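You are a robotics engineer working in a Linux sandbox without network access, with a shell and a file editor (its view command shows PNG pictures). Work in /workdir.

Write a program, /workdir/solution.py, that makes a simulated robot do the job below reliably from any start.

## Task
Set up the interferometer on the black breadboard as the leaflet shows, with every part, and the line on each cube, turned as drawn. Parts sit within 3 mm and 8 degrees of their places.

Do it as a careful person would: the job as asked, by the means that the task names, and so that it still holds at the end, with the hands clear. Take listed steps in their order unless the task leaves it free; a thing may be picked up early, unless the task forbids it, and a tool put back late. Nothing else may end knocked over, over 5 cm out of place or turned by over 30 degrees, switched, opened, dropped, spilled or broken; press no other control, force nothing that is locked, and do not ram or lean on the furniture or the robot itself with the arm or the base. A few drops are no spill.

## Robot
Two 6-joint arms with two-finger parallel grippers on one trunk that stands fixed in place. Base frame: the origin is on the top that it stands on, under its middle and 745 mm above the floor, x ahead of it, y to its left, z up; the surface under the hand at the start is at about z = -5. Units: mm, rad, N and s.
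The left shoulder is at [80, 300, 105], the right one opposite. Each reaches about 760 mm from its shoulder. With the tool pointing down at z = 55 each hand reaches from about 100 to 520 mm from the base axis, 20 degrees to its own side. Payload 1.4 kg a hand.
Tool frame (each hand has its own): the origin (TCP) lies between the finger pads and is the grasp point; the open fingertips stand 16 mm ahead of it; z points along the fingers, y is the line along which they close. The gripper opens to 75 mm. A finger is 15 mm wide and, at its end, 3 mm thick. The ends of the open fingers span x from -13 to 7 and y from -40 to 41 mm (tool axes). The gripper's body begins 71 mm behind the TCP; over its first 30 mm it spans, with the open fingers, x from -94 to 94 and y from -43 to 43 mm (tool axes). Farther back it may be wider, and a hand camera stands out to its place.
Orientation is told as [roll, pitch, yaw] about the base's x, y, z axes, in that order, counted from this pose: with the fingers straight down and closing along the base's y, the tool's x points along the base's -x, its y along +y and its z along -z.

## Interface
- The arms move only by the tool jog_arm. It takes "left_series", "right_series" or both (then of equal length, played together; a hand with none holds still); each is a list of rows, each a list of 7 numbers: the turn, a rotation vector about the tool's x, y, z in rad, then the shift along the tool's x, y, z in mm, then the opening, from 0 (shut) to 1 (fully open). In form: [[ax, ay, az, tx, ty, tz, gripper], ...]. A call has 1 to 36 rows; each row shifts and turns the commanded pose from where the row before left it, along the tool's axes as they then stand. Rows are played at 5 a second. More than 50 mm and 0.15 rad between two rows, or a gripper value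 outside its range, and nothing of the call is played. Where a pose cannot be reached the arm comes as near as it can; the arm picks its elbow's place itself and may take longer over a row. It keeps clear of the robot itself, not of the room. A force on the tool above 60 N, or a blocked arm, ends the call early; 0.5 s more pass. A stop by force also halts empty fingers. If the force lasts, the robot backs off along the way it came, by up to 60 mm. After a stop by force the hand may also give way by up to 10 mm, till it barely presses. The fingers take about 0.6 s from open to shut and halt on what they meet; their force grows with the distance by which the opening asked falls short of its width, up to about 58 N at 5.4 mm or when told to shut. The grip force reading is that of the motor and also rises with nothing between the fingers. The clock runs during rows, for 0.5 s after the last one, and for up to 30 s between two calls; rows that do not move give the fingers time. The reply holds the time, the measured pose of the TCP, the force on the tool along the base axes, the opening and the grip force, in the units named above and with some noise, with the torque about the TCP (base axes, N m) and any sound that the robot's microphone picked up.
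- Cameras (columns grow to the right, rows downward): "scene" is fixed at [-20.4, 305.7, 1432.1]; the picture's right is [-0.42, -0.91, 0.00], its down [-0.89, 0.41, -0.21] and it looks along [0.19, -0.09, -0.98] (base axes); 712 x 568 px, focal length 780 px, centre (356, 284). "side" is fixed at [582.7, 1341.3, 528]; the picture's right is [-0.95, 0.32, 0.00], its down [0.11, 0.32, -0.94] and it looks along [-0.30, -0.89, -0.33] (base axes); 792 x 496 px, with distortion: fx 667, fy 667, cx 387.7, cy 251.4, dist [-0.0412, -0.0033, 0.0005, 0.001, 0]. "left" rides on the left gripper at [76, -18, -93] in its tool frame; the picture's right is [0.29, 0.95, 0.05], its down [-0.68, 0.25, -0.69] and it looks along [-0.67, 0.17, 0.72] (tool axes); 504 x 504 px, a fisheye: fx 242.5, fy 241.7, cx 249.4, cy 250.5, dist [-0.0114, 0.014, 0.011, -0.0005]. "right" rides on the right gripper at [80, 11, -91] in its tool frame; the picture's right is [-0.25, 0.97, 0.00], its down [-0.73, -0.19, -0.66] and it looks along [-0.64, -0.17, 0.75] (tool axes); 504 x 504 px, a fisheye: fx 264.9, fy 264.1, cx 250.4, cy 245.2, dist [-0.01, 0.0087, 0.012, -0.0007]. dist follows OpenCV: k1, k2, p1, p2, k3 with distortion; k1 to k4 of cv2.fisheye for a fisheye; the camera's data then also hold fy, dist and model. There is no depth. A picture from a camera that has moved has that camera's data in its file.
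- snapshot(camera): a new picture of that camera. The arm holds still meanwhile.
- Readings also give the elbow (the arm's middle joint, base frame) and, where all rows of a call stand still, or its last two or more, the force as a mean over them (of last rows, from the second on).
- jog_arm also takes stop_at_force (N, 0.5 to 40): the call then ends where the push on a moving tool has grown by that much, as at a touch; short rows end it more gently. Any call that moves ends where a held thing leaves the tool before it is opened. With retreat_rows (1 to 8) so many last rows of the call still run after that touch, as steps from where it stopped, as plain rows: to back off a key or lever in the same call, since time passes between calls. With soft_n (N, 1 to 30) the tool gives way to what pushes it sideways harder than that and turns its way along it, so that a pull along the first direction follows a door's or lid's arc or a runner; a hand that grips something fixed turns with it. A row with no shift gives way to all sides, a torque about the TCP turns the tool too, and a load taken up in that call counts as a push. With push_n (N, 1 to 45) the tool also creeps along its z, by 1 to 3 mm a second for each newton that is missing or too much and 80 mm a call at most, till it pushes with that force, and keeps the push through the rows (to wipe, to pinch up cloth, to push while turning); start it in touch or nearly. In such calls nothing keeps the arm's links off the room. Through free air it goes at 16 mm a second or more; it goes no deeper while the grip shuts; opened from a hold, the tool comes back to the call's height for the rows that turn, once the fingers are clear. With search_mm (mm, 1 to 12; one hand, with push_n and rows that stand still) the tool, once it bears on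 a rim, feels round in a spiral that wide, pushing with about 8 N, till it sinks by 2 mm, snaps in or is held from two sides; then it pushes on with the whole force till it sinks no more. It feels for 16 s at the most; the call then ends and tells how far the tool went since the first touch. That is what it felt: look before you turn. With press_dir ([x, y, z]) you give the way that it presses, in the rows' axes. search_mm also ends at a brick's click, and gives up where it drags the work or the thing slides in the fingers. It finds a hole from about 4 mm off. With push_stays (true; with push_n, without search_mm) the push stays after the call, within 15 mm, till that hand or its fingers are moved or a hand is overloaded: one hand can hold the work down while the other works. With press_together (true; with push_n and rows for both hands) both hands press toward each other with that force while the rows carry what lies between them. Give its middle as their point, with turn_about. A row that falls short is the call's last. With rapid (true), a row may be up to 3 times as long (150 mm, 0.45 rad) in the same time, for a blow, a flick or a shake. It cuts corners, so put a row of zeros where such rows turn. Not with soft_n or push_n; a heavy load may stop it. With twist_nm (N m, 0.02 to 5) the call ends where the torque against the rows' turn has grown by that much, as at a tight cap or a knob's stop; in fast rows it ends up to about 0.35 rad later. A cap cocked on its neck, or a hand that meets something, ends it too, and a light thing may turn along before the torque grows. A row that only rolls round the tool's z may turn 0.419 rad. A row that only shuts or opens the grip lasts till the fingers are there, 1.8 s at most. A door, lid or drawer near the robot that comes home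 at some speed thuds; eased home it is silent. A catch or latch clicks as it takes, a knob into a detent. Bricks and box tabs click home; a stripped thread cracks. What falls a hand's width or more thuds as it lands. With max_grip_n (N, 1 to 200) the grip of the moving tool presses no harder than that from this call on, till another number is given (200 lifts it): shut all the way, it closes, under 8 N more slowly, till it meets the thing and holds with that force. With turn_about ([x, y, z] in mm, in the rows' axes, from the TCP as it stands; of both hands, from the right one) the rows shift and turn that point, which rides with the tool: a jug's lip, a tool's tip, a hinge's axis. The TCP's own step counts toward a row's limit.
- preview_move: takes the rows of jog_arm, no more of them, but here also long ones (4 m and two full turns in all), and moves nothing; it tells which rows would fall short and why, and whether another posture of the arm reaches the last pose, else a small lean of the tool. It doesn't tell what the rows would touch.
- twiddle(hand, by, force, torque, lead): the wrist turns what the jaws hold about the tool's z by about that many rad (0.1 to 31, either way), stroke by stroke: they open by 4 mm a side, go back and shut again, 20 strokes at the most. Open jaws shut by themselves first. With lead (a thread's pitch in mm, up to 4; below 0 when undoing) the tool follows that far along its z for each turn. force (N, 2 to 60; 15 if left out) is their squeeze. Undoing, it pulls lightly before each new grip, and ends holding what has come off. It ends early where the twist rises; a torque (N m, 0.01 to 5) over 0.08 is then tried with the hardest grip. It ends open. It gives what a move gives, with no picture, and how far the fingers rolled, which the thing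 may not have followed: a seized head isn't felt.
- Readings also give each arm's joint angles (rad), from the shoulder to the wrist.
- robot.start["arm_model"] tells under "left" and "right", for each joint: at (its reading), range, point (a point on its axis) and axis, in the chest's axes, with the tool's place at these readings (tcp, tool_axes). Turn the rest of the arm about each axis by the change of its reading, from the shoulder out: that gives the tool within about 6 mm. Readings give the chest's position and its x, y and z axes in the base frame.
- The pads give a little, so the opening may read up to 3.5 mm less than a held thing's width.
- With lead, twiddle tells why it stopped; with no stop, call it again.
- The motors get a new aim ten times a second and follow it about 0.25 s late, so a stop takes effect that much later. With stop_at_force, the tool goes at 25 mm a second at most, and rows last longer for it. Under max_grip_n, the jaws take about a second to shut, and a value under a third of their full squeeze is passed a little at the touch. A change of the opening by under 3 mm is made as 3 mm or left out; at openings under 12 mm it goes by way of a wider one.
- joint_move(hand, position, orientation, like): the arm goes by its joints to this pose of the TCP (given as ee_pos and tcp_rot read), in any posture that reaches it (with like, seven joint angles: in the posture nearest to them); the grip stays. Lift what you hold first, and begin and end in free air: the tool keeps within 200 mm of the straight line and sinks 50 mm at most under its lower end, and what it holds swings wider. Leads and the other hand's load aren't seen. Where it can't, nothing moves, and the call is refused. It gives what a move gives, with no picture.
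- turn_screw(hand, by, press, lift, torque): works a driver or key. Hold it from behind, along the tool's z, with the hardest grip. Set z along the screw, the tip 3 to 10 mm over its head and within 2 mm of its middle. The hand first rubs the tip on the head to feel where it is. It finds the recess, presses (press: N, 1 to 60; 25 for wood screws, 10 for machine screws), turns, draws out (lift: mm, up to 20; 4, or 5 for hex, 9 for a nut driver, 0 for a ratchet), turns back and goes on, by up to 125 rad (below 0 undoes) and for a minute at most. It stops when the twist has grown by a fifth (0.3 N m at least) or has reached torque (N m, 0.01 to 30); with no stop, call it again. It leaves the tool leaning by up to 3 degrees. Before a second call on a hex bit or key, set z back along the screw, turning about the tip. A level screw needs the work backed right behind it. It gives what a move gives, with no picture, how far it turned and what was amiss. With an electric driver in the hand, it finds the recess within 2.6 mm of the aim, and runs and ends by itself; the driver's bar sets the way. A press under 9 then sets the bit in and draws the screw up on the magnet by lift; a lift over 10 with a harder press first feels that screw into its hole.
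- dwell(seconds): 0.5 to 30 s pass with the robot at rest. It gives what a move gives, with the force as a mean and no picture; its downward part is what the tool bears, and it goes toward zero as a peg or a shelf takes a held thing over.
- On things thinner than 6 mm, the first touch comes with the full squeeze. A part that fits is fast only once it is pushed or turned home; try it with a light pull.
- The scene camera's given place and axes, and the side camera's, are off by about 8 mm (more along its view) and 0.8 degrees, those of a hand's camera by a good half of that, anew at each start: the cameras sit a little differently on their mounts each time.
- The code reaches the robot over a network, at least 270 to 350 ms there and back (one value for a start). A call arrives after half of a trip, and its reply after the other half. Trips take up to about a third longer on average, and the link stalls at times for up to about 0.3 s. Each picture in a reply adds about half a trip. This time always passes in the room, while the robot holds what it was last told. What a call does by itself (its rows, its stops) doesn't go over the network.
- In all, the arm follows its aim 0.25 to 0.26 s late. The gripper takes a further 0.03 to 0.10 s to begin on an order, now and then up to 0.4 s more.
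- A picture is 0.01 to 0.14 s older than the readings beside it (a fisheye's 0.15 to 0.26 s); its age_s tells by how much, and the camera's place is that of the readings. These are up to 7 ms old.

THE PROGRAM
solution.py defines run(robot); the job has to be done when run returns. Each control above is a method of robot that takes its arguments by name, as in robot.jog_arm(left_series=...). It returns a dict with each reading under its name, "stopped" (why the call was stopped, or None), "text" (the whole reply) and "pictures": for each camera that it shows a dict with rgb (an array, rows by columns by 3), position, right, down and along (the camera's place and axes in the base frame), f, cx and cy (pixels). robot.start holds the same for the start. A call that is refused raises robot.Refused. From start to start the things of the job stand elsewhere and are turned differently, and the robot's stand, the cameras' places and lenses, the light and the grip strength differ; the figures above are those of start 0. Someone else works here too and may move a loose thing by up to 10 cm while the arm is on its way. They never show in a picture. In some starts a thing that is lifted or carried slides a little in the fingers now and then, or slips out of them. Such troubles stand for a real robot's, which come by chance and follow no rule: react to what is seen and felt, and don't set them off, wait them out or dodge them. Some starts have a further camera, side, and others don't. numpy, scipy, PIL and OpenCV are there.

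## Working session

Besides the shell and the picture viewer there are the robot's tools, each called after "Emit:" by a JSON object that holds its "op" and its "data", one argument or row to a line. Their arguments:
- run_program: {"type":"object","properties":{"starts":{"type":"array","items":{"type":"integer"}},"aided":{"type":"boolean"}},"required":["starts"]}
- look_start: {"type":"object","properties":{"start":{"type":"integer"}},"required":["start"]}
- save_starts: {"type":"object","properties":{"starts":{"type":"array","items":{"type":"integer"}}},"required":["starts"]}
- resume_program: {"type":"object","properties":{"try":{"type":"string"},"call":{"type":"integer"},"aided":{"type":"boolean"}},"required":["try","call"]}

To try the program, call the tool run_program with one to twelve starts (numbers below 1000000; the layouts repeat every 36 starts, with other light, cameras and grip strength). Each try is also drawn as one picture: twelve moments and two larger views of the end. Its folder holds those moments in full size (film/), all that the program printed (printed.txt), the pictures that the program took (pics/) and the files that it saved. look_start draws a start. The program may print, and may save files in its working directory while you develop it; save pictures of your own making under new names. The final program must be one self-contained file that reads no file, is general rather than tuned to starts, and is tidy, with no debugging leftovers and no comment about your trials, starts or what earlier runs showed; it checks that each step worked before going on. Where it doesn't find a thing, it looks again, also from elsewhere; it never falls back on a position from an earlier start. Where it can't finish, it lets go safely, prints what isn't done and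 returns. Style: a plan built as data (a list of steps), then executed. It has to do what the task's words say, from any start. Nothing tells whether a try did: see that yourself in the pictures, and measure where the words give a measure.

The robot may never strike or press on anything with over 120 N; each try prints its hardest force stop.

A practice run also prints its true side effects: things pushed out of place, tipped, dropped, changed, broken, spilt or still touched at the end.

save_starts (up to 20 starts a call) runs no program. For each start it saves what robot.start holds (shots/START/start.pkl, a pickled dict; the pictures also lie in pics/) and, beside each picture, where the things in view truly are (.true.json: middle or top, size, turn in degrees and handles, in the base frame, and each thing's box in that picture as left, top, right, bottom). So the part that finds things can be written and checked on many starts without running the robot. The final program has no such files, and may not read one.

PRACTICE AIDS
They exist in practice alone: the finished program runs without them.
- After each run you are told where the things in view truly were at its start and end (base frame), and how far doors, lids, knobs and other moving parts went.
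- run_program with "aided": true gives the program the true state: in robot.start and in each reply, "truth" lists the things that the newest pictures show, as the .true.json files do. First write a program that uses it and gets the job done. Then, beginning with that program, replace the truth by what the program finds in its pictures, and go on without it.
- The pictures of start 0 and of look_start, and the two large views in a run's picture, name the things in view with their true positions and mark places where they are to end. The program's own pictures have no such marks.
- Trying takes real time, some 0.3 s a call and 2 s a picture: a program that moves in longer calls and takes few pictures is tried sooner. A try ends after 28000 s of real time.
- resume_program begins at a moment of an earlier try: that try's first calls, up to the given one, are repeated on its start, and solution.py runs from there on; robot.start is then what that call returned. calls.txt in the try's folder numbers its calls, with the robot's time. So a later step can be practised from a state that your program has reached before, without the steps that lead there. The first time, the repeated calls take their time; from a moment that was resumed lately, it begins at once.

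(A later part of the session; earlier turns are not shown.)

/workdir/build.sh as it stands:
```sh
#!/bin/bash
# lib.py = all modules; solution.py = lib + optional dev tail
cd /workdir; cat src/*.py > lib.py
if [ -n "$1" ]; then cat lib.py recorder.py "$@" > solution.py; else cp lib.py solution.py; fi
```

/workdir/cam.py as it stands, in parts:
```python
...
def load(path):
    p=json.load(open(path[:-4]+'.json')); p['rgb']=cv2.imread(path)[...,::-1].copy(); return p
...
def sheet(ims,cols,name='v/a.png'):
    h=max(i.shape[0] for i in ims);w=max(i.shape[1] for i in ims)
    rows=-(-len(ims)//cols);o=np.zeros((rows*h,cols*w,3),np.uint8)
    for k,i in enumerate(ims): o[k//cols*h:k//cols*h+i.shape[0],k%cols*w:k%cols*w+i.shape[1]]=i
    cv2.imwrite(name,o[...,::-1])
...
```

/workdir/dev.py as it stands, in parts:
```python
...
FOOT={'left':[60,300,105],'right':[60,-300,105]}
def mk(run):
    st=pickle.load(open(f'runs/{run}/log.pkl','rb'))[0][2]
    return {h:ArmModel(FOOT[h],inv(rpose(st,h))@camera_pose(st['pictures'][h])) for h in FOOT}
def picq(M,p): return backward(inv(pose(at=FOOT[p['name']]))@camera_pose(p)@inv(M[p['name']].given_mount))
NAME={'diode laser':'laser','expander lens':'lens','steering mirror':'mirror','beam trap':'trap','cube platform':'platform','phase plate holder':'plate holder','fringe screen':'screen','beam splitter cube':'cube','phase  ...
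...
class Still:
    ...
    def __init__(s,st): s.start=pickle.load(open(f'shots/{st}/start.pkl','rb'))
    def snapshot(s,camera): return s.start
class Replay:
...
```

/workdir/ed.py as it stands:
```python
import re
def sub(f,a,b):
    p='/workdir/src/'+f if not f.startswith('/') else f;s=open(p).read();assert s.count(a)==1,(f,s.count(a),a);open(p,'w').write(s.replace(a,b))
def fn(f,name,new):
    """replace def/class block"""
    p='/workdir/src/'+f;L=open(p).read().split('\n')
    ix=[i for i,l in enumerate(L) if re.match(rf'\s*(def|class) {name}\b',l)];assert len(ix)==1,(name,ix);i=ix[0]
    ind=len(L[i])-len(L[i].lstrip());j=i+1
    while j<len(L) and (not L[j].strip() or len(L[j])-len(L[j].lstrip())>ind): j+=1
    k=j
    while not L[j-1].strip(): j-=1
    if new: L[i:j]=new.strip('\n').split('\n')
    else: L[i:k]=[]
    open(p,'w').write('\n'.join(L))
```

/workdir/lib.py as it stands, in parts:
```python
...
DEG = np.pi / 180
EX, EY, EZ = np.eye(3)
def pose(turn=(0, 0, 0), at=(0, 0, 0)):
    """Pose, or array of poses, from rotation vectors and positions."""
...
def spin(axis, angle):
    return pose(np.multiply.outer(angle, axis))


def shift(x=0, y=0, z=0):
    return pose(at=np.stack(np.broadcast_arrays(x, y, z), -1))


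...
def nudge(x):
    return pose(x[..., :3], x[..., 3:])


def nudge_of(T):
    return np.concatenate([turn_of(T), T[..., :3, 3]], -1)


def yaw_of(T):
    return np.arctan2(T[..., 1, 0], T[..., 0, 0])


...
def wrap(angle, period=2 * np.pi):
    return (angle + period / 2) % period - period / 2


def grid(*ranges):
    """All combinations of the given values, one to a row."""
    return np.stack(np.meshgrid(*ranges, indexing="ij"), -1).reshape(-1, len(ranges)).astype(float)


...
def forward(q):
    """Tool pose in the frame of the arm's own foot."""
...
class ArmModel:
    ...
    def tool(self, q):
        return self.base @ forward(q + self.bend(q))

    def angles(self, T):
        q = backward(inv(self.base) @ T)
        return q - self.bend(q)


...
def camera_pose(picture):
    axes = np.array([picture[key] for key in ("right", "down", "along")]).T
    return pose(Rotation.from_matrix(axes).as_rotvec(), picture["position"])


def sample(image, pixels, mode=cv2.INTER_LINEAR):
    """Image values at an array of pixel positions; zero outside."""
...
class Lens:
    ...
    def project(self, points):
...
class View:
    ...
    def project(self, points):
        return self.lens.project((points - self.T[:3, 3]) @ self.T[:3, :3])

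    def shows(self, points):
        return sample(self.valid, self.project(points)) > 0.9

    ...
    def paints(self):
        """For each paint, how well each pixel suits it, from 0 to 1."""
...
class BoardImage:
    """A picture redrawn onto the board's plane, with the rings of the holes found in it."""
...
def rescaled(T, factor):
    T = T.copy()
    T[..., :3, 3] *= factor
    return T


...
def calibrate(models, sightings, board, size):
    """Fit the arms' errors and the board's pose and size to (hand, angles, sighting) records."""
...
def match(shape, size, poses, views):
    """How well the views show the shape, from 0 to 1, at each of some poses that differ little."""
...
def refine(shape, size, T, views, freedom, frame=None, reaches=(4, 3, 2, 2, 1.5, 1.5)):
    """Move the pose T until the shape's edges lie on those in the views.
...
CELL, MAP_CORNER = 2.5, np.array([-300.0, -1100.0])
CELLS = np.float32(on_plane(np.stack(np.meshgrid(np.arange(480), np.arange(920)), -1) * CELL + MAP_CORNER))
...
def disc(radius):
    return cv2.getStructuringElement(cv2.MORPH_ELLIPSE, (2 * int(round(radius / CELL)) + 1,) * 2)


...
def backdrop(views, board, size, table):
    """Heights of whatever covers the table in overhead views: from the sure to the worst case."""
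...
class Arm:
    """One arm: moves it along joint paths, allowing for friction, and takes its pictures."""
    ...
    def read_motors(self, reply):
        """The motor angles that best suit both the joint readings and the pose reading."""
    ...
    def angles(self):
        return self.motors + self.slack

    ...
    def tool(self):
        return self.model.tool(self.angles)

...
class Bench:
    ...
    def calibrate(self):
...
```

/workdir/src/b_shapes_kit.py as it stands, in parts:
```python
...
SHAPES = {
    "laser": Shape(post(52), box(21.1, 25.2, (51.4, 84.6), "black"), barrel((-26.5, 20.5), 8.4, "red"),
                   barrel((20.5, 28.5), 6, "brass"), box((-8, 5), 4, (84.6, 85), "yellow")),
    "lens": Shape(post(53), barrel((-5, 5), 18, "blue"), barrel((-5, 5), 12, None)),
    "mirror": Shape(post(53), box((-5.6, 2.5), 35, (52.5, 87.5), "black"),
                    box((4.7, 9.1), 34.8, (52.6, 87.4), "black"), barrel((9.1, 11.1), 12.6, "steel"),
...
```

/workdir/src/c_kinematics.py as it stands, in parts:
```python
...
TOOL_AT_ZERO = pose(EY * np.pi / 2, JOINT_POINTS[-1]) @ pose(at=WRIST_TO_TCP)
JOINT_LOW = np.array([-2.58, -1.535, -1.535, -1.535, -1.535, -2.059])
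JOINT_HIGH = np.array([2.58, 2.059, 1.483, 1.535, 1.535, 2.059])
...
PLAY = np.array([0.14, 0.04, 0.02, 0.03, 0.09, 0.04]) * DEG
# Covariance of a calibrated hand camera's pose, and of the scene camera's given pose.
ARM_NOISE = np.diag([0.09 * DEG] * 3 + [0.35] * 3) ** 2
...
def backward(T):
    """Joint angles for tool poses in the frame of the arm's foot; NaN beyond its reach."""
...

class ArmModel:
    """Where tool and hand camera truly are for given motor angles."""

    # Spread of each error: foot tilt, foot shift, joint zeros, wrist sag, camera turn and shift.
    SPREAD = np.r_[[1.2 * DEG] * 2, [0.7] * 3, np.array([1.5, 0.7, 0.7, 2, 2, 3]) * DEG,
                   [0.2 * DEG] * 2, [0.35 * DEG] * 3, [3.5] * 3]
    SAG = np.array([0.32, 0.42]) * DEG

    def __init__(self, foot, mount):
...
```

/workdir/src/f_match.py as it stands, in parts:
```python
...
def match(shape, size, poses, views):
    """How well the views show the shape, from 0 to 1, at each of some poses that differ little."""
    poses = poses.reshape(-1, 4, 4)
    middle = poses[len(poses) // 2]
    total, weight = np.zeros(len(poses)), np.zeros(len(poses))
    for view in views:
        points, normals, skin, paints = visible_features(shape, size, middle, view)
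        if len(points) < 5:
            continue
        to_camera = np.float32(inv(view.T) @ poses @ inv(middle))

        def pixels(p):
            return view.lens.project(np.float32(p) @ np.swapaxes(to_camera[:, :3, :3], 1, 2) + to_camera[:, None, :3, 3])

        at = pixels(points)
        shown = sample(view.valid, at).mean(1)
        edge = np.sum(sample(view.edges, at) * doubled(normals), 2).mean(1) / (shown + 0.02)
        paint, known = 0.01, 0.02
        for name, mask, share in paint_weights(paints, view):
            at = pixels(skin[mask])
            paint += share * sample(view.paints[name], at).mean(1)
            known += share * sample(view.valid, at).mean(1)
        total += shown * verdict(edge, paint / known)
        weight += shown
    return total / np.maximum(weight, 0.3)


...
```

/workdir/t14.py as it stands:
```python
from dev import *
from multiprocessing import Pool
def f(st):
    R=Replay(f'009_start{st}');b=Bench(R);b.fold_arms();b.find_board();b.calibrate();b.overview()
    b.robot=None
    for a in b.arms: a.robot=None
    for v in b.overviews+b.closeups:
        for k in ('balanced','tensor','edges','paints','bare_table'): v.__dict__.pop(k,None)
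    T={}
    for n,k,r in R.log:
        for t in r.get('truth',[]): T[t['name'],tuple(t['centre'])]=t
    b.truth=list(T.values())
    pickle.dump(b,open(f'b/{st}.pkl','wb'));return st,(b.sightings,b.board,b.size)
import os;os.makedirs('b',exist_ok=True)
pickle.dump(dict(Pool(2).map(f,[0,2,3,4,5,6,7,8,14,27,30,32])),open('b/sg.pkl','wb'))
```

```bash
cd /workdir && export OMP_NUM_THREADS=1; python3 - <<'E'
from dev import *
b=pickle.load(open('b/27.pkl','rb'));M=b.arms[0].model
for h,q,e in b.sightings[-4:]: print(q/DEG,nudge_of(inv(b.board)@M.tool(q)@M.mount@inv(rescaled(e.camera,b.size))),e.holes)
import collections
C=collections.Counter();E=[];D=[]
for st in [0,2,3,4,5,6,7,8,14,27,30,32]:
    R=Replay(f'009_start{st}');A={h:Arm(R,h) for h in FOOT}
    for n,k,r in R.log:
        if n=='jog_arm':
            last=r
            for l in r['text'].split('\n'):
                if not l.startswith(('t:','left_','right_','chest')) and 'joints allow' not in l: C[l[:150]]+=1
        if n=='snapshot' and k['camera']!='scene':
            h=k['camera'];a=A[h];D.append(nudge_of(inv(a.foot@forward(a.read_motors(last))@a.model.given_mount)@camera_pose(r['pictures'][h])))
print(C);D=np.array(D)/np.repeat([DEG,1],3);print(D.std(0),np.abs(D).max(0),np.diff(D,axis=0).std(0)/1.41)
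E
```

```text
[ 26.86 -34.17  29.88  84.86   0.07  67.94] [-0.   -0.    0.    0.4  -0.44 -0.25] 73
[50.19 -2.06 30.74 20.42 43.64 68.25] [-0.    0.   -0.   -0.68  0.51  0.09] 21
[ 66.82  30.39 -33.89  83.67 -27.7   73.77] [ 0.    0.01 -0.   -1.05 -0.88 -0.91] 70
[ 71.13 -63.67  44.97  64.03 -32.8  107.84] [ 0.   -0.01 -0.01  4.99 12.23 -3.95] 65
Counter()
[0.06 0.06 0.06 0.24 0.21 0.24] [0.21 0.28 0.24 0.66 1.04 0.67] [0.04 0.04 0.04 0.16 0.15 0.2 ]
```

```bash
cd /workdir && export OMP_NUM_THREADS=1; python3 - <<'E'
from dev import *
R=Replay('009_start27')
for i in (27,29,31):
    n,k,r=R.log[i];print(n,len(k['left_series']),np.array(k['left_series'])[-4:],r['t'],r['left_contact_force'],r['left_elbow'],R.log[i+1][2]['pictures'].get('left',{}).get('age_s'))
b=pickle.load(open('b/27.pkl','rb'));M=b.arms[0].model
h,q,e=b.sightings[-1];B,s,m=calibrate({'left':M},b.sightings[:-1],b.board,b.size);print(m,s)
print(nudge_of(inv(B)@M.tool(q)@M.mount@inv(rescaled(e.camera,s))),(M.angles(B@rescaled(e.camera,s)@inv(M.mount))-q)/DEG)
cam.sheet([b.closeups[-1].rgb,BoardImage(b.closeups[-1],e.camera).rgb],2)
E
```

```text
Traceback (most recent call last):
  File "<stdin>", line 4, in <module>
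KeyError: 'left_series'
```

View /workdir/v/a.png

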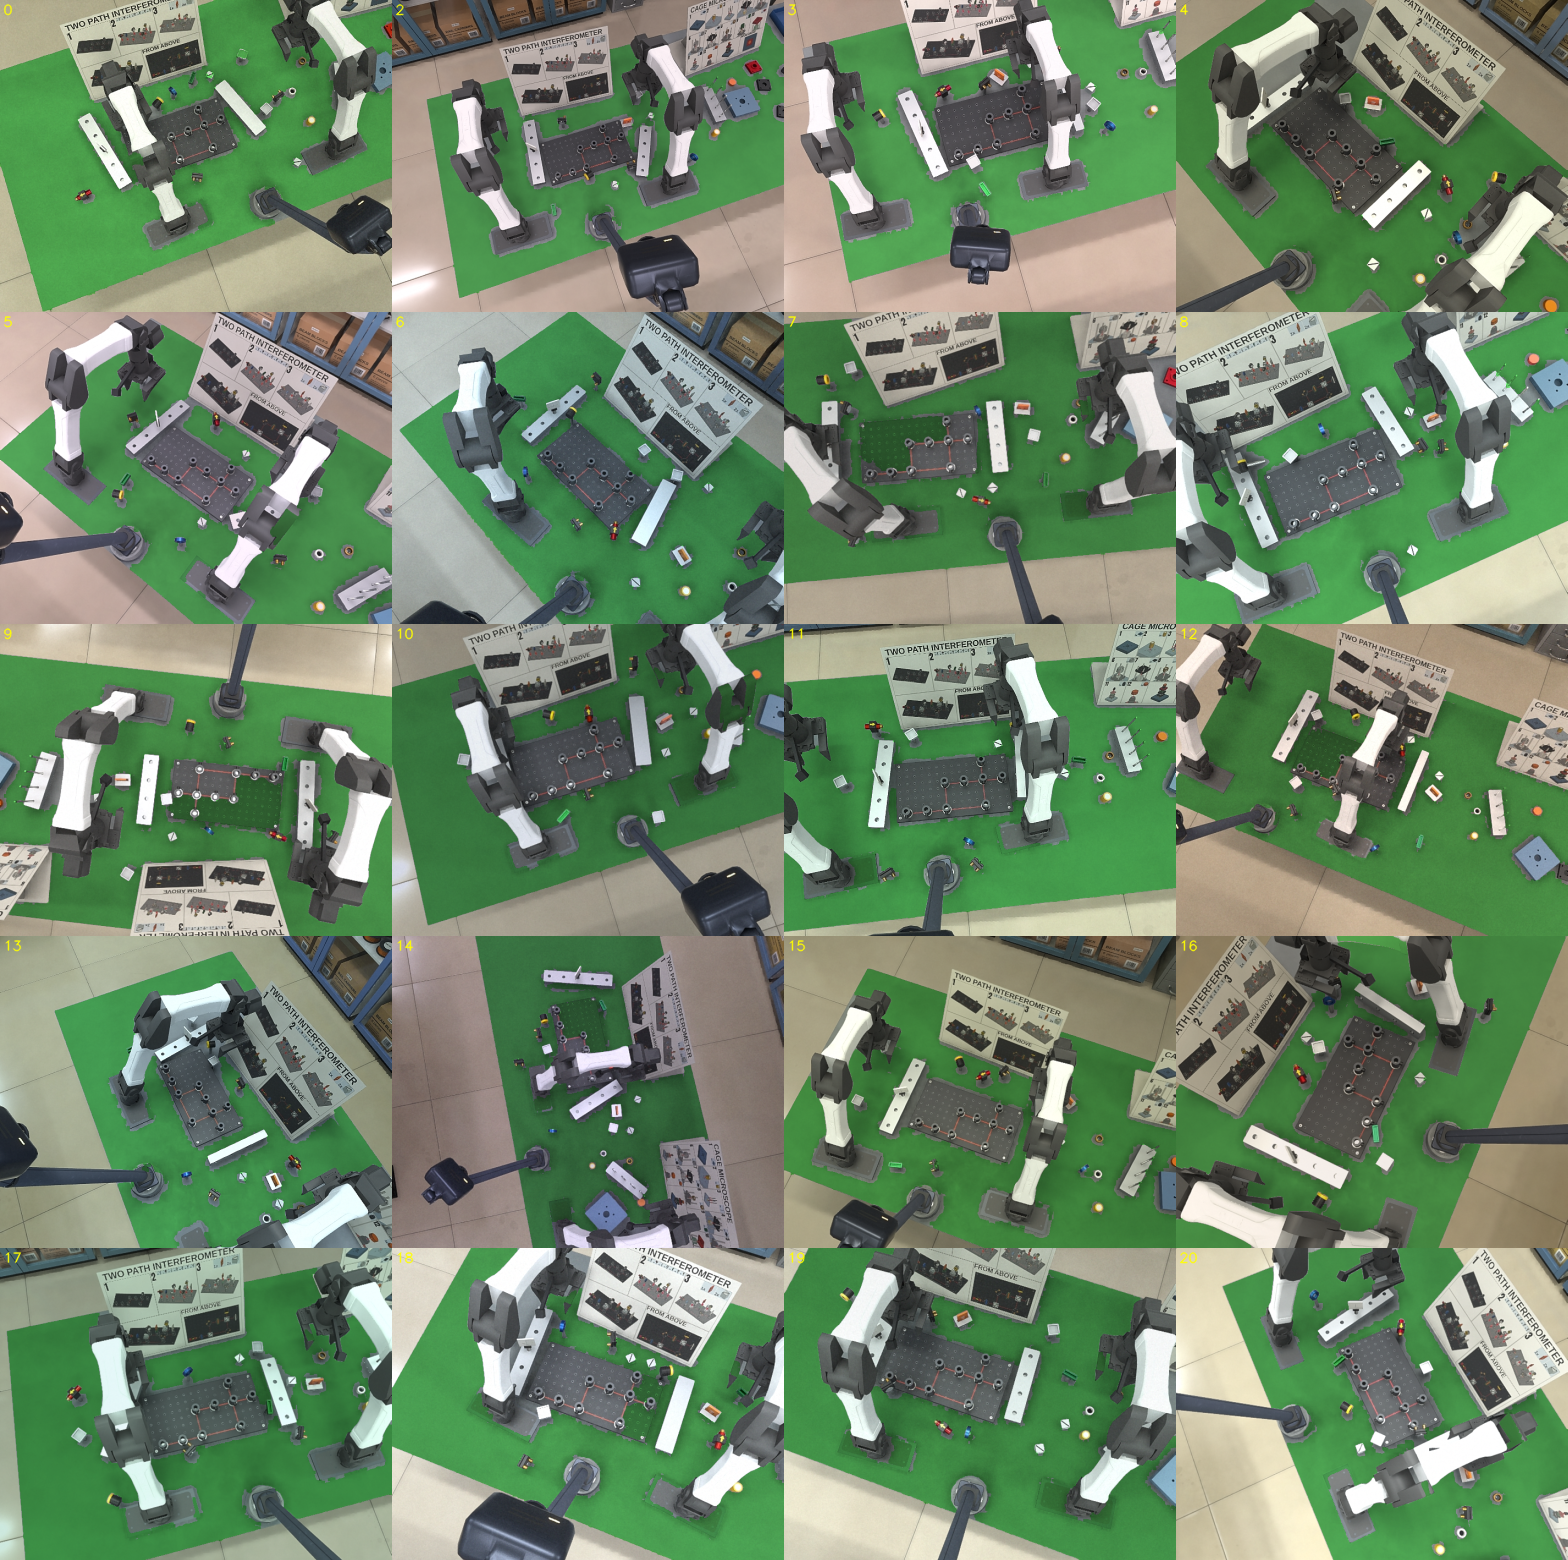

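```bash
cd /workdir && export OMP_NUM_THREADS=1; rm v/a.png; python3 - <<'E'
from dev import *
R=Replay('009_start27')
for i in (28,30):
    n,k,r=R.log[i];print(n,len(k['left_series']),np.array(k['left_series'])[-3:],r['t'],r['left_contact_force'],r['left_elbow'],R.log[i+1][2]['pictures'].get('left',{}).get('age_s'))
b=pickle.load(open('b/27.pkl','rb'));M=b.arms[0].model
h,q,e=b.sightings[-1];B,s,m=calibrate({'left':M},b.sightings[:-1],b.board,b.size);print(m,s)
print(nudge_of(inv(B)@M.tool(q)@M.mount@inv(rescaled(e.camera,s))),(M.angles(B@rescaled(e.camera,s)@inv(M.mount))-q)/DEG)
E
```

```text
jog_arm 15 [[ 0.06 -0.01 -0.04  8.79 -5.63 17.98  1.  ]
 [ 0.01  0.   -0.    5.25  3.99 11.52  1.  ]
 [-0.   -0.   -0.    0.    0.   -0.    1.  ]] 69.1 [0.7, 2.5, 2.1] [119.9, 441.0, 333.1] 0.164
jog_arm 12 [[ -0.04   0.01   0.06  -3.08 -17.32   2.79   1.  ]
 [ -0.02   0.     0.03  -1.46  -8.42   2.06   1.  ]
 [ -0.    -0.     0.    -0.     0.     0.     1.  ]] 73.2 [-0.8, 1.4, 2.1] [-10.2, 95.0, 222.0] 0.166
1.2631029533255884 0.9531213348071594
[ 0.   -0.01 -0.01  5.97 12.27 -4.21] [13.65  2.19 -1.79  7.1  -7.56 13.47]
```

```bash
cd /workdir && export OMP_NUM_THREADS=1; python3 - <<'E'
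from ed import *
fn('c_kinematics.py','ArmModel','''
def sag(q):
    """How far each joint gives, unseen by its motor, under the weight of the links beyond it."""
    pitch, yaw = q[..., 1:4].sum(-1), q[..., 4]
    at_wrist = np.cos(pitch) * (1.1 + 0.95 * np.cos(yaw))
    at_elbow = at_wrist + 5.25 * np.cos(q[..., 1] + q[..., 2] - 0.24)
    at_shoulder = at_elbow + 8.5 * np.sin(q[..., 1])
    sideways = -0.96 * np.sin(pitch) * np.sin(yaw)
    return np.stack([0 * yaw, at_shoulder, at_elbow, at_wrist, sideways, 0 * yaw], -1) * GIVE


class ArmModel:
    """Where tool and hand camera truly are for given joint angles."""

    # Spread of each error: foot tilt, foot shift, joint zeros, camera turn and camera shift.
    SPREAD = np.r_[np.array([0.4, 1.2]) * DEG, [0.7] * 3, np.array([1.2, 0.7, 1.2, 2.5, 2, 2.5]) * DEG,
                   [0.35 * DEG] * 3, [3.5, 3.5, 6]]

    def __init__(self, foot, mount):
        self.foot = np.asarray(foot, float)
        self.given_mount = mount
        self.set_errors(np.zeros(len(self.SPREAD)))

    def set_errors(self, errors):
        self.errors = errors
        self.base = pose([*errors[:2], 0], self.foot + errors[2:5])
        self.zeros = errors[5:11]
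        self.mount = self.given_mount @ nudge(errors[11:])

    def tool(self, q):
        return self.base @ forward(q + self.zeros + sag(q))

    def angles(self, T):
        q = backward(inv(self.base) @ T) - self.zeros
        return q - sag(q - sag(q))
''')
sub('c_kinematics.py','''# Covariance of a''','''# How far each joint gives for one N m.
GIVE = np.array([0, 0.06, 0.12, 0.06, 0.38, 0]) * DEG
# Covariance of a''')
sub('c_kinematics.py','[-2.58, -1.535,','[-2.58, -0.85,')
E
./build.sh; sed -i 's/b.calibrate();b.overview()/b.calibrate();b.overview()/' t14.py; sed -i 's/^def f(st):/import lib;lib.JOINT_LOW[1]=-1.535\ndef f(st):/' t14.py; python3 t14.py
```

```text
28 28 1.0578631489499886 0.8770332585755587
28 28 1.0106841259305055 0.7719261554699886
28 26 0.9716362614300725 0.8415573869734926
28 28 0.9751445599037891 0.8898988201465834
28 27 0.9301527058970466 0.8394821748020284
28 28 0.9577476610470381 0.7877548068433986
28 28 0.9575611291344893 0.6360550540408073
28 28 0.9382719349834022 0.85716632726592
28 28 0.9258979246218372 0.8486871376178162
28 28 0.9501215880848003 0.6785442712098763
14 13 1.0441619294636133 0.9056474441008374
14 14 0.9522913221695795 1.2905120351245793
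```

```bash
cd /workdir && export OMP_NUM_THREADS=1; python3 - <<'E'
s=open('src/b_shapes_kit.py').read()
s=s.rstrip('\n')+'''

# period: the turn after which the part looks the same. mark: a paint that gives it away, and its height.
# pad: the height at which the pads take it. widths: its widths along x and y, where it can be gripped so.
Kind = namedtuple("Kind", "name shape period mark pad widths")
KINDS = {name: Kind(name, SHAPES[name], period * DEG, *rest) for name, period, *rest in [
    ("laser", 360, ("red", 72), 71, (56, 26)),
    ("lens", 180, ("blue", 76), 71, (10, 36)),
    ("mirror", 360, ("black", 76), 72, (None, 36)),
    ("trap", 360, ("yellow", 74), 71, (32, 28)),
    ("platform", 90, ("white", 61), 57, (34.6, 34.6)),
    ("plate holder", 180, ("green", 57), 55, (15, 45)),
    ("screen", 180, ("black", 49), 72, (4, None)),
    ("cube", 180, ("white", 25), 17, (25.4, 25.4)),
    ("plate", 180, ("orange", 35), 38, (6, 36)),
]}


'''
open('src/b_shapes_kit.py','w').write(s)
E
cat > src/g_search.py <<'E'
# ---------------------------------------------------------------- finding parts

def spots(kind, size, view, table, allowed, count):
    """Places on the table over which the view shows a patch of the kind's telling paint."""
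    paint, height = kind.mark
    painted = sample(view.paints[paint], view.project(CELLS + np.float32(EZ * (table + height * size))))
    patch = (cv2.GaussianBlur(painted, (0, 0), 9 / CELL) - cv2.blur(painted, (25, 25))) * allowed
    rows, columns = np.nonzero((patch == cv2.dilate(patch, disc(16))) & (patch > 0.025))
    best = np.argsort(-patch[rows, columns])[:count]
    return CELLS[rows[best], columns[best]] + EZ * table


def best_matches(kind, size, views, turns, places, count=1):
    """The best (score, pose) pairs among the given turns, each at the best of the places."""
    found = []
    for turn in turns:
        poses = pose(at=places) @ turn
        scores = match(kind.shape, size, poses, views)
        found.append((scores.max(), poses[scores.argmax()]))
    return sorted(found, key=lambda entry: -entry[0])[:count]


def patch_round(place, reach, step):
    steps = np.arange(-round(reach / step), round(reach / step) + 1) * step
    offsets = grid(steps, steps, [0])
    return place + offsets[norm(offsets, axis=1) < reach + step / 2]


def fit_standing(kind, size, views, place, reach):
    """Score and pose of a part that stands within reach of a place."""
    turns = spin(EZ, np.arange(0, kind.period - 1e-6, 15 * DEG))
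    found = []
    for _, T in best_matches(kind, size, views, turns, patch_round(place, reach, 2), 3):
        T = refine(kind.shape, size, T, views, (0, 0, 0.2, 4, 4, 0), reaches=(3, 2, 1.5))
        found.append((match(kind.shape, size, T, views)[0], T))
    return max(found, key=lambda entry: entry[0])


E
./build.sh; cat > t16.py <<'E'
from dev import *
from multiprocessing import Pool
def f(st):
    b=pickle.load(open(f'b/{st}.pkl','rb'));v=b.overviews[-1];out=[];t0=time.time();R={}
    for k,kind in KINDS.items():
        tr=[t for t in b.truth if NAME.get(t['name'])==k]
        sp=spots(kind,b.size,v,b.table,b.backdrop[0]<1,30);F=[(*fit_standing(kind,b.size,[v],p+EZ*{'screen':4,'plate':5}.get(k,0),20),i) for i,p in enumerate(sp)];R[k]=F
        hit=set();s=k[:7]+f'({len(sp)})'
        for t in tr:
            m=[a for a in F if norm(a[1][:2,3]-t['centre'][:2])<22];hit|={a[2] for a in m}
            if m: a=max(m,key=lambda a:a[0]);s+=f' {a[0]*100:.0f}#{a[2]}'+('Y' if abs(wrap(yaw_of(a[1])-(t['yaw']-(0 if k in('laser','cube') else 90))*DEG,kind.period))>.25 else '')
            else: s+=' MISS'
        s+=f' /{100*max([a[0] for a in F if a[2] not in hit]+[0]):.0f}';out.append(s)
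    pickle.dump(R,open(f'b/F{st}.pkl','wb'))
    return f'{st} {time.time()-t0:.0f}s '+' | '.join(out)
print('\n'.join(Pool(2).map(f,[0,2,3,4,5,6,7,8,14,27,30,32])))
E
python3 t16.py
```

```text
0 15s laser(4) 54#2 /10 | lens(10) 66#0 /14 | mirror(30) 31#10 40#9 /26 | trap(12) 68#1 /28 | platfor(30) MISS 36#0 /52 | plate h(1) 54#0 /0 | screen(30) MISS /50 | cube(30) 65#4 68#5 /30 | plate(10) 65#1 /40
2 18s laser(13) 50#7 /14 | lens(14) MISS /26 | mirror(30) 62#1 40#16 /37 | trap(6) 70#0 /37 | platfor(30) 42#22 MISS /51 | plate h(1) 53#0 /0 | screen(30) MISS /56 | cube(30) 57#4 67#2 /33 | plate(30) 47#1 /36
3 15s laser(8) 58#1 /9 | lens(3) 22#0Y /8 | mirror(30) 62#2 60#12 /33 | trap(6) 76#0 /23 | platfor(30) 42#1 66#0 /45 | plate h(1) 71#0 /0 | screen(30) MISS /59 | cube(30) 64#6 71#7 /30 | plate(26) 59#0 /13
4 14s laser(4) 54#2 /7 | lens(2) 66#0 /3 | mirror(30) MISS 56#2 /39 | trap(8) 69#0 /21 | platfor(30) 43#1 39#0 /48 | plate h(1) 58#0 /0 | screen(30) MISS /56 | cube(30) 81#2 90#11 /47 | plate(9) 54#1 /48
5 16s laser(9) 52#7 /11 | lens(3) 59#0 /35 | mirror(30) 65#0 55#3 /35 | trap(8) 70#0 /34 | platfor(30) MISS 50#0 /54 | plate h(1) 57#0 /0 | screen(30) MISS /56 | cube(30) 73#2 64#3 /38 | plate(30) 61#0 /22
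6 15s laser(9) 48#1 /10 | lens(3) 65#0 /8 | mirror(30) 45#0 25#20 /40 | trap(8) 67#0 /28 | platfor(30) 46#0 62#1 /50 | plate h(1) 57#0 /0 | screen(30) 56#27 /46 | cube(30) 69#4 81#7 /42 | plate(6) 71#0 /10
7 15s laser(8) 44#3 /17 | lens(10) 48#0 /12 | mirror(30) 54#5 MISS /39 | trap(6) 64#0 /26 | platfor(30) 55#0 62#1 /50 | plate h(1) 74#0 /0 | screen(30) MISS /50 | cube(30) 80#4 83#5 /33 | plate(9) 70#1 /32
8 15s laser(5) 58#2 /8 | lens(8) 62#0 /10 | mirror(30) 52#0 63#1 /30 | trap(8) 49#2 /19 | platfor(30) 45#1 65#0 /52 | plate h(1) 70#0 /0 | screen(30) MISS /40 | cube(30) 69#2 85#4 /36 | plate(14) 58#1 /16
14 15s laser(6) 28#1 /24 | lens(11) 48#0 /20 | mirror(30) 47#9 MISS /31 | trap(16) 52#0 /27 | platfor(30) 74#0 74#1 /56 | plate h(1) 57#0 /0 | screen(30) MISS /57 | cube(30) 73#3 76#2 /28 | plate(30) 75#1 /28
27 16s laser(8) 35#6 /11 | lens(11) 53#0 /18 | mirror(30) 38#15 52#2 /42 | trap(8) 55#0 /23 | platfor(30) 37#2 68#0 /54 | plate h(1) MISS /20 | screen(30) MISS /54 | cube(30) MISS 58#1 /34 | plate(30) 64#1 /47
30 16s laser(11) 59#3 /11 | lens(13) 59#0 /12 | mirror(30) 55#4 56#3 /48 | trap(8) 71#0 /34 | platfor(30) 54#1 42#0 /48 | plate h(0) MISS /0 | screen(30) MISS /49 | cube(30) 65#5 76#4 /33 | plate(10) 52#1 /43
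32 13s laser(5) 43#1 /9 | lens(2) 60#0 /6 | mirror(30) 29#25 29#13 /32 | trap(9) 69#0 /21 | platfor(30) 60#0 66#1 /47 | plate h(1) 54#0 /0 | screen(30) MISS /70 | cube(30) 82#4 74#3 /48 | plate(6) 56#0 /18
```

```bash
cd /workdir && export OMP_NUM_THREADS=1; python3 - <<'E'
from ed import *
fn('g_search.py','spots','''
def scan(kind, size, view, places, count):
    """Those of the places where this view looks most as if such a part stood there."""
    paint, height = kind.mark
    marks = places[:, None] + size * (grid((-13, 0, 13), (-13, 0, 13), [0]) + EZ * height)
    telling = cv2.dilate(view.paints[paint] * (1 - view.bare_table), np.ones((5, 5)))
    places = places[sample(telling, view.project(marks)).max(1) > 0.3]
    places = places[view.shows(places + EZ * size * height)]
    scores = np.zeros(len(places))
    tiles = (places[:, :2] // (0.2 * view.T[2, 3] + 30)) @ (1, 100)
    for tile, turn in itertools.product(np.unique(tiles), standing_turns(kind)):
        here = tiles == tile
        scores[here] = np.maximum(scores[here], match(kind.shape, size, pose(at=places[here]) @ turn, [view]))
    peaks = []
    while len(peaks) < count and scores.max(initial=0) > 0.12:
        peaks.append(places[scores.argmax()])
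        scores[norm(places - peaks[-1], axis=1) < 20] = 0
    return peaks


def standing_turns(kind):
    return spin(EZ, np.arange(0, kind.period - 1e-6, 15 * DEG))


def nearest_views(views, point, count):
    showing = [view for view in views if view.shows(point + grid(*[(-12, 12)] * 3)).all()]
    return sorted(showing, key=lambda view: norm(view.T[:3, 3] - point))[:count]
''')
sub('g_search.py','''    turns = spin(EZ, np.arange(0, kind.period - 1e-6, 15 * DEG))
    found''','    found')
sub('g_search.py','views, turns, patch','views, standing_turns(kind), patch')
sub('b_shapes_kit.py','("white", 61)','("alloy", 61)');sub('b_shapes_kit.py','("black", 49)','("card", 72)');sub('b_shapes_kit.py','("white", 25)','("alloy", 25)')
sub('f_match.py','middle = poses[len(poses) // 2]','middle = poses[norm(poses - poses.mean(0), axis=(1, 2)).argmin()]')
E
./build.sh; cat > t16.py <<'E'
from dev import *
from multiprocessing import Pool
def f(st):
    b=pickle.load(open(f'b/{st}.pkl','rb'));v=b.overviews[-1];out=[];t0=time.time();R={};ts=0
    near=np.min([norm(CELLS-[60,y,0],axis=-1) for y in (300,-300)],0)<720
    on=cv2.morphologyEx(np.uint8(np.any([sample(u.bare_table,u.project(CELLS))>.5 for u in b.overviews],0)),cv2.MORPH_DILATE,disc(70))>0
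    places=CELLS[(b.backdrop[0]<1)&near&on]+EZ*b.table
    for k,kind in KINDS.items():
        tr=[t for t in b.truth if NAME.get(t['name'])==k];t1=time.time()
        sp=scan(kind,b.size,v,places+EZ*{'screen':4,'plate':5}.get(k,0),10);F=[];ts+=time.time()-t1
        for i,p in enumerate(sp):
            vs=nearest_views(b.closeups,p+EZ*kind.mark[1],4)
            F.append((*fit_standing(kind,b.size,vs+[v],p,6),i,len(vs)))
        hit=set();s=k[:7];R[k]=F
        for t in tr:
            m=[a for a in F if norm(a[1][:2,3]-t['centre'][:2])<22];hit|={a[2] for a in m}
            if m: a=max(m,key=lambda a:a[0]);s+=f' {a[0]*100:.0f}#{a[2]}'+(f'v{a[3]}' if a[3]<4 else '')+('Y' if abs(wrap(yaw_of(a[1])-(t['yaw']-(0 if k in('laser','cube') else 90))*DEG,kind.period))>.25 else '')
            else: s+=' MISS'
        w=max([(a[0],a[3]) for a in F if a[2] not in hit]+[(0,4)]);s+=f' /{100*w[0]:.0f}'+(f'v{w[1]}' if w[1]<4 else '');out.append(s)
    pickle.dump(R,open(f'b/F{st}.pkl','wb'))
    return f'{st} {ts:.0f}/{time.time()-t0:.0f}s '+' | '.join(out)
print('\n'.join(Pool(2).map(f,[0,2,3,4,5,6,7,8,14,27,30,32])))
E
python3 t16.py
```

```text
0 46/61s laser 60#0 /0 | lens 70#0 /13v0 | mirror 56#1 42#0 /19v1 | trap 71#0 /17 | platfor 38#6 46#5 /21 | plate h 69#0 /0 | screen MISS /19 | cube 64#1 49#0v3 /20 | plate 49#0 /15v3
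2 58/73s laser 53#0 /8 | lens MISS /5 | mirror 61#0 52#1 /18v1 | trap 72#0 /22 | platfor 42#9 39#4 /21v1 | plate h 72#0 /0 | screen MISS /22v1 | cube 51#1 66#0 /14 | plate 59#0 /12
3 45/59s laser 57#0 /0 | lens 52#0 /0 | mirror 50#1 57#0 /19v2 | trap 76#0 /23 | platfor 40#2 64#0 /21 | plate h 69#0 /0 | screen 64#1 /36v1 | cube 60#0 60#1 /17 | plate 47#0 /6
4 34/49s laser 57#0 /0 | lens 66#0 /0 | mirror 50#2 55#0 /19v1 | trap 72#0 /24v1 | platfor 49#3 MISS /21 | plate h 64#0 /0 | screen 55#0 /25 | cube 72#1 77#0 /20v1 | plate 47#0 /11
5 44/58s laser 60#0 /0 | lens 64#0 /8 | mirror 64#0 49#1 /16 | trap 55#0v2 /23 | platfor 42#1 45#0 /27v1 | plate h 62#0 /0 | screen 58#1 /23 | cube 74#0 70#1 /19v3 | plate 49#0 /7
6 38/54s laser 65#0 /0 | lens 66#0 /0 | mirror 47#0 53#2v3 /20 | trap 67#0 /24 | platfor 51#1 56#0 /19v3 | plate h 47#0 /0 | screen 52#3 /24 | cube 59#1 57#0v3 /22 | plate 53#0 /0
7 38/51s laser 58#0 /4 | lens 58#0 /4 | mirror 49#0 MISS /27v1 | trap 64#0 /13 | platfor 38#1 54#0v3 /27 | plate h 70#0 /0 | screen 53#0 /20v2 | cube 73#0 82#1 /31v0 | plate 48#0 /9
8 37/51s laser 60#0 /0 | lens 62#0 /0 | mirror 44#1 59#0 /19v1 | trap 14#0 /23 | platfor 43#1 48#2 /24v1 | plate h 60#0 /0 | screen 53#3 /19v1 | cube 70#1 67#0 /20 | plate 44#0 /18
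14 38/49s laser 52#0 /0 | lens 48#0v0 /19v0 | mirror 50#0 MISS /41v0 | trap 61#0 /18v0 | platfor 58#0v3 62#1v2 /56v0 | plate h 68#0 /0 | screen 55#9 /37v0 | cube 56#1v3 54#0v3 /32v0 | plate 56#0v2 /28v0
27 55/62s laser 53#0v3 /0 | lens 51#0 /9v1 | mirror 39#2 52#0v1 /42v0 | trap 50#0 /17v1 | platfor MISS 52#0 /46v0 | plate h MISS /11v1 | screen MISS /55v0 | cube MISS 35#0v1 /35v0 | plate 55#0 /25v1
30 44/57s laser 61#0 /0 | lens 71#0 /17 | mirror 56#0 46#2 /20v1 | trap 75#0 /31 | platfor 57#0 46#4 /20 | plate h MISS /0 | screen 63#4 /22v1 | cube 64#1 73#0 /20v1 | plate 50#0 /7v1
32 27/41s laser 55#0 /9 | lens 68#0 /0 | mirror 48#1 38#0v2 /19v2 | trap 70#0 /15 | platfor 50#1 57#0 /24 | plate h 60#0 /0 | screen 52#5 /21v2 | cube 70#0 72#1 /13 | plate 46#0 /14
```

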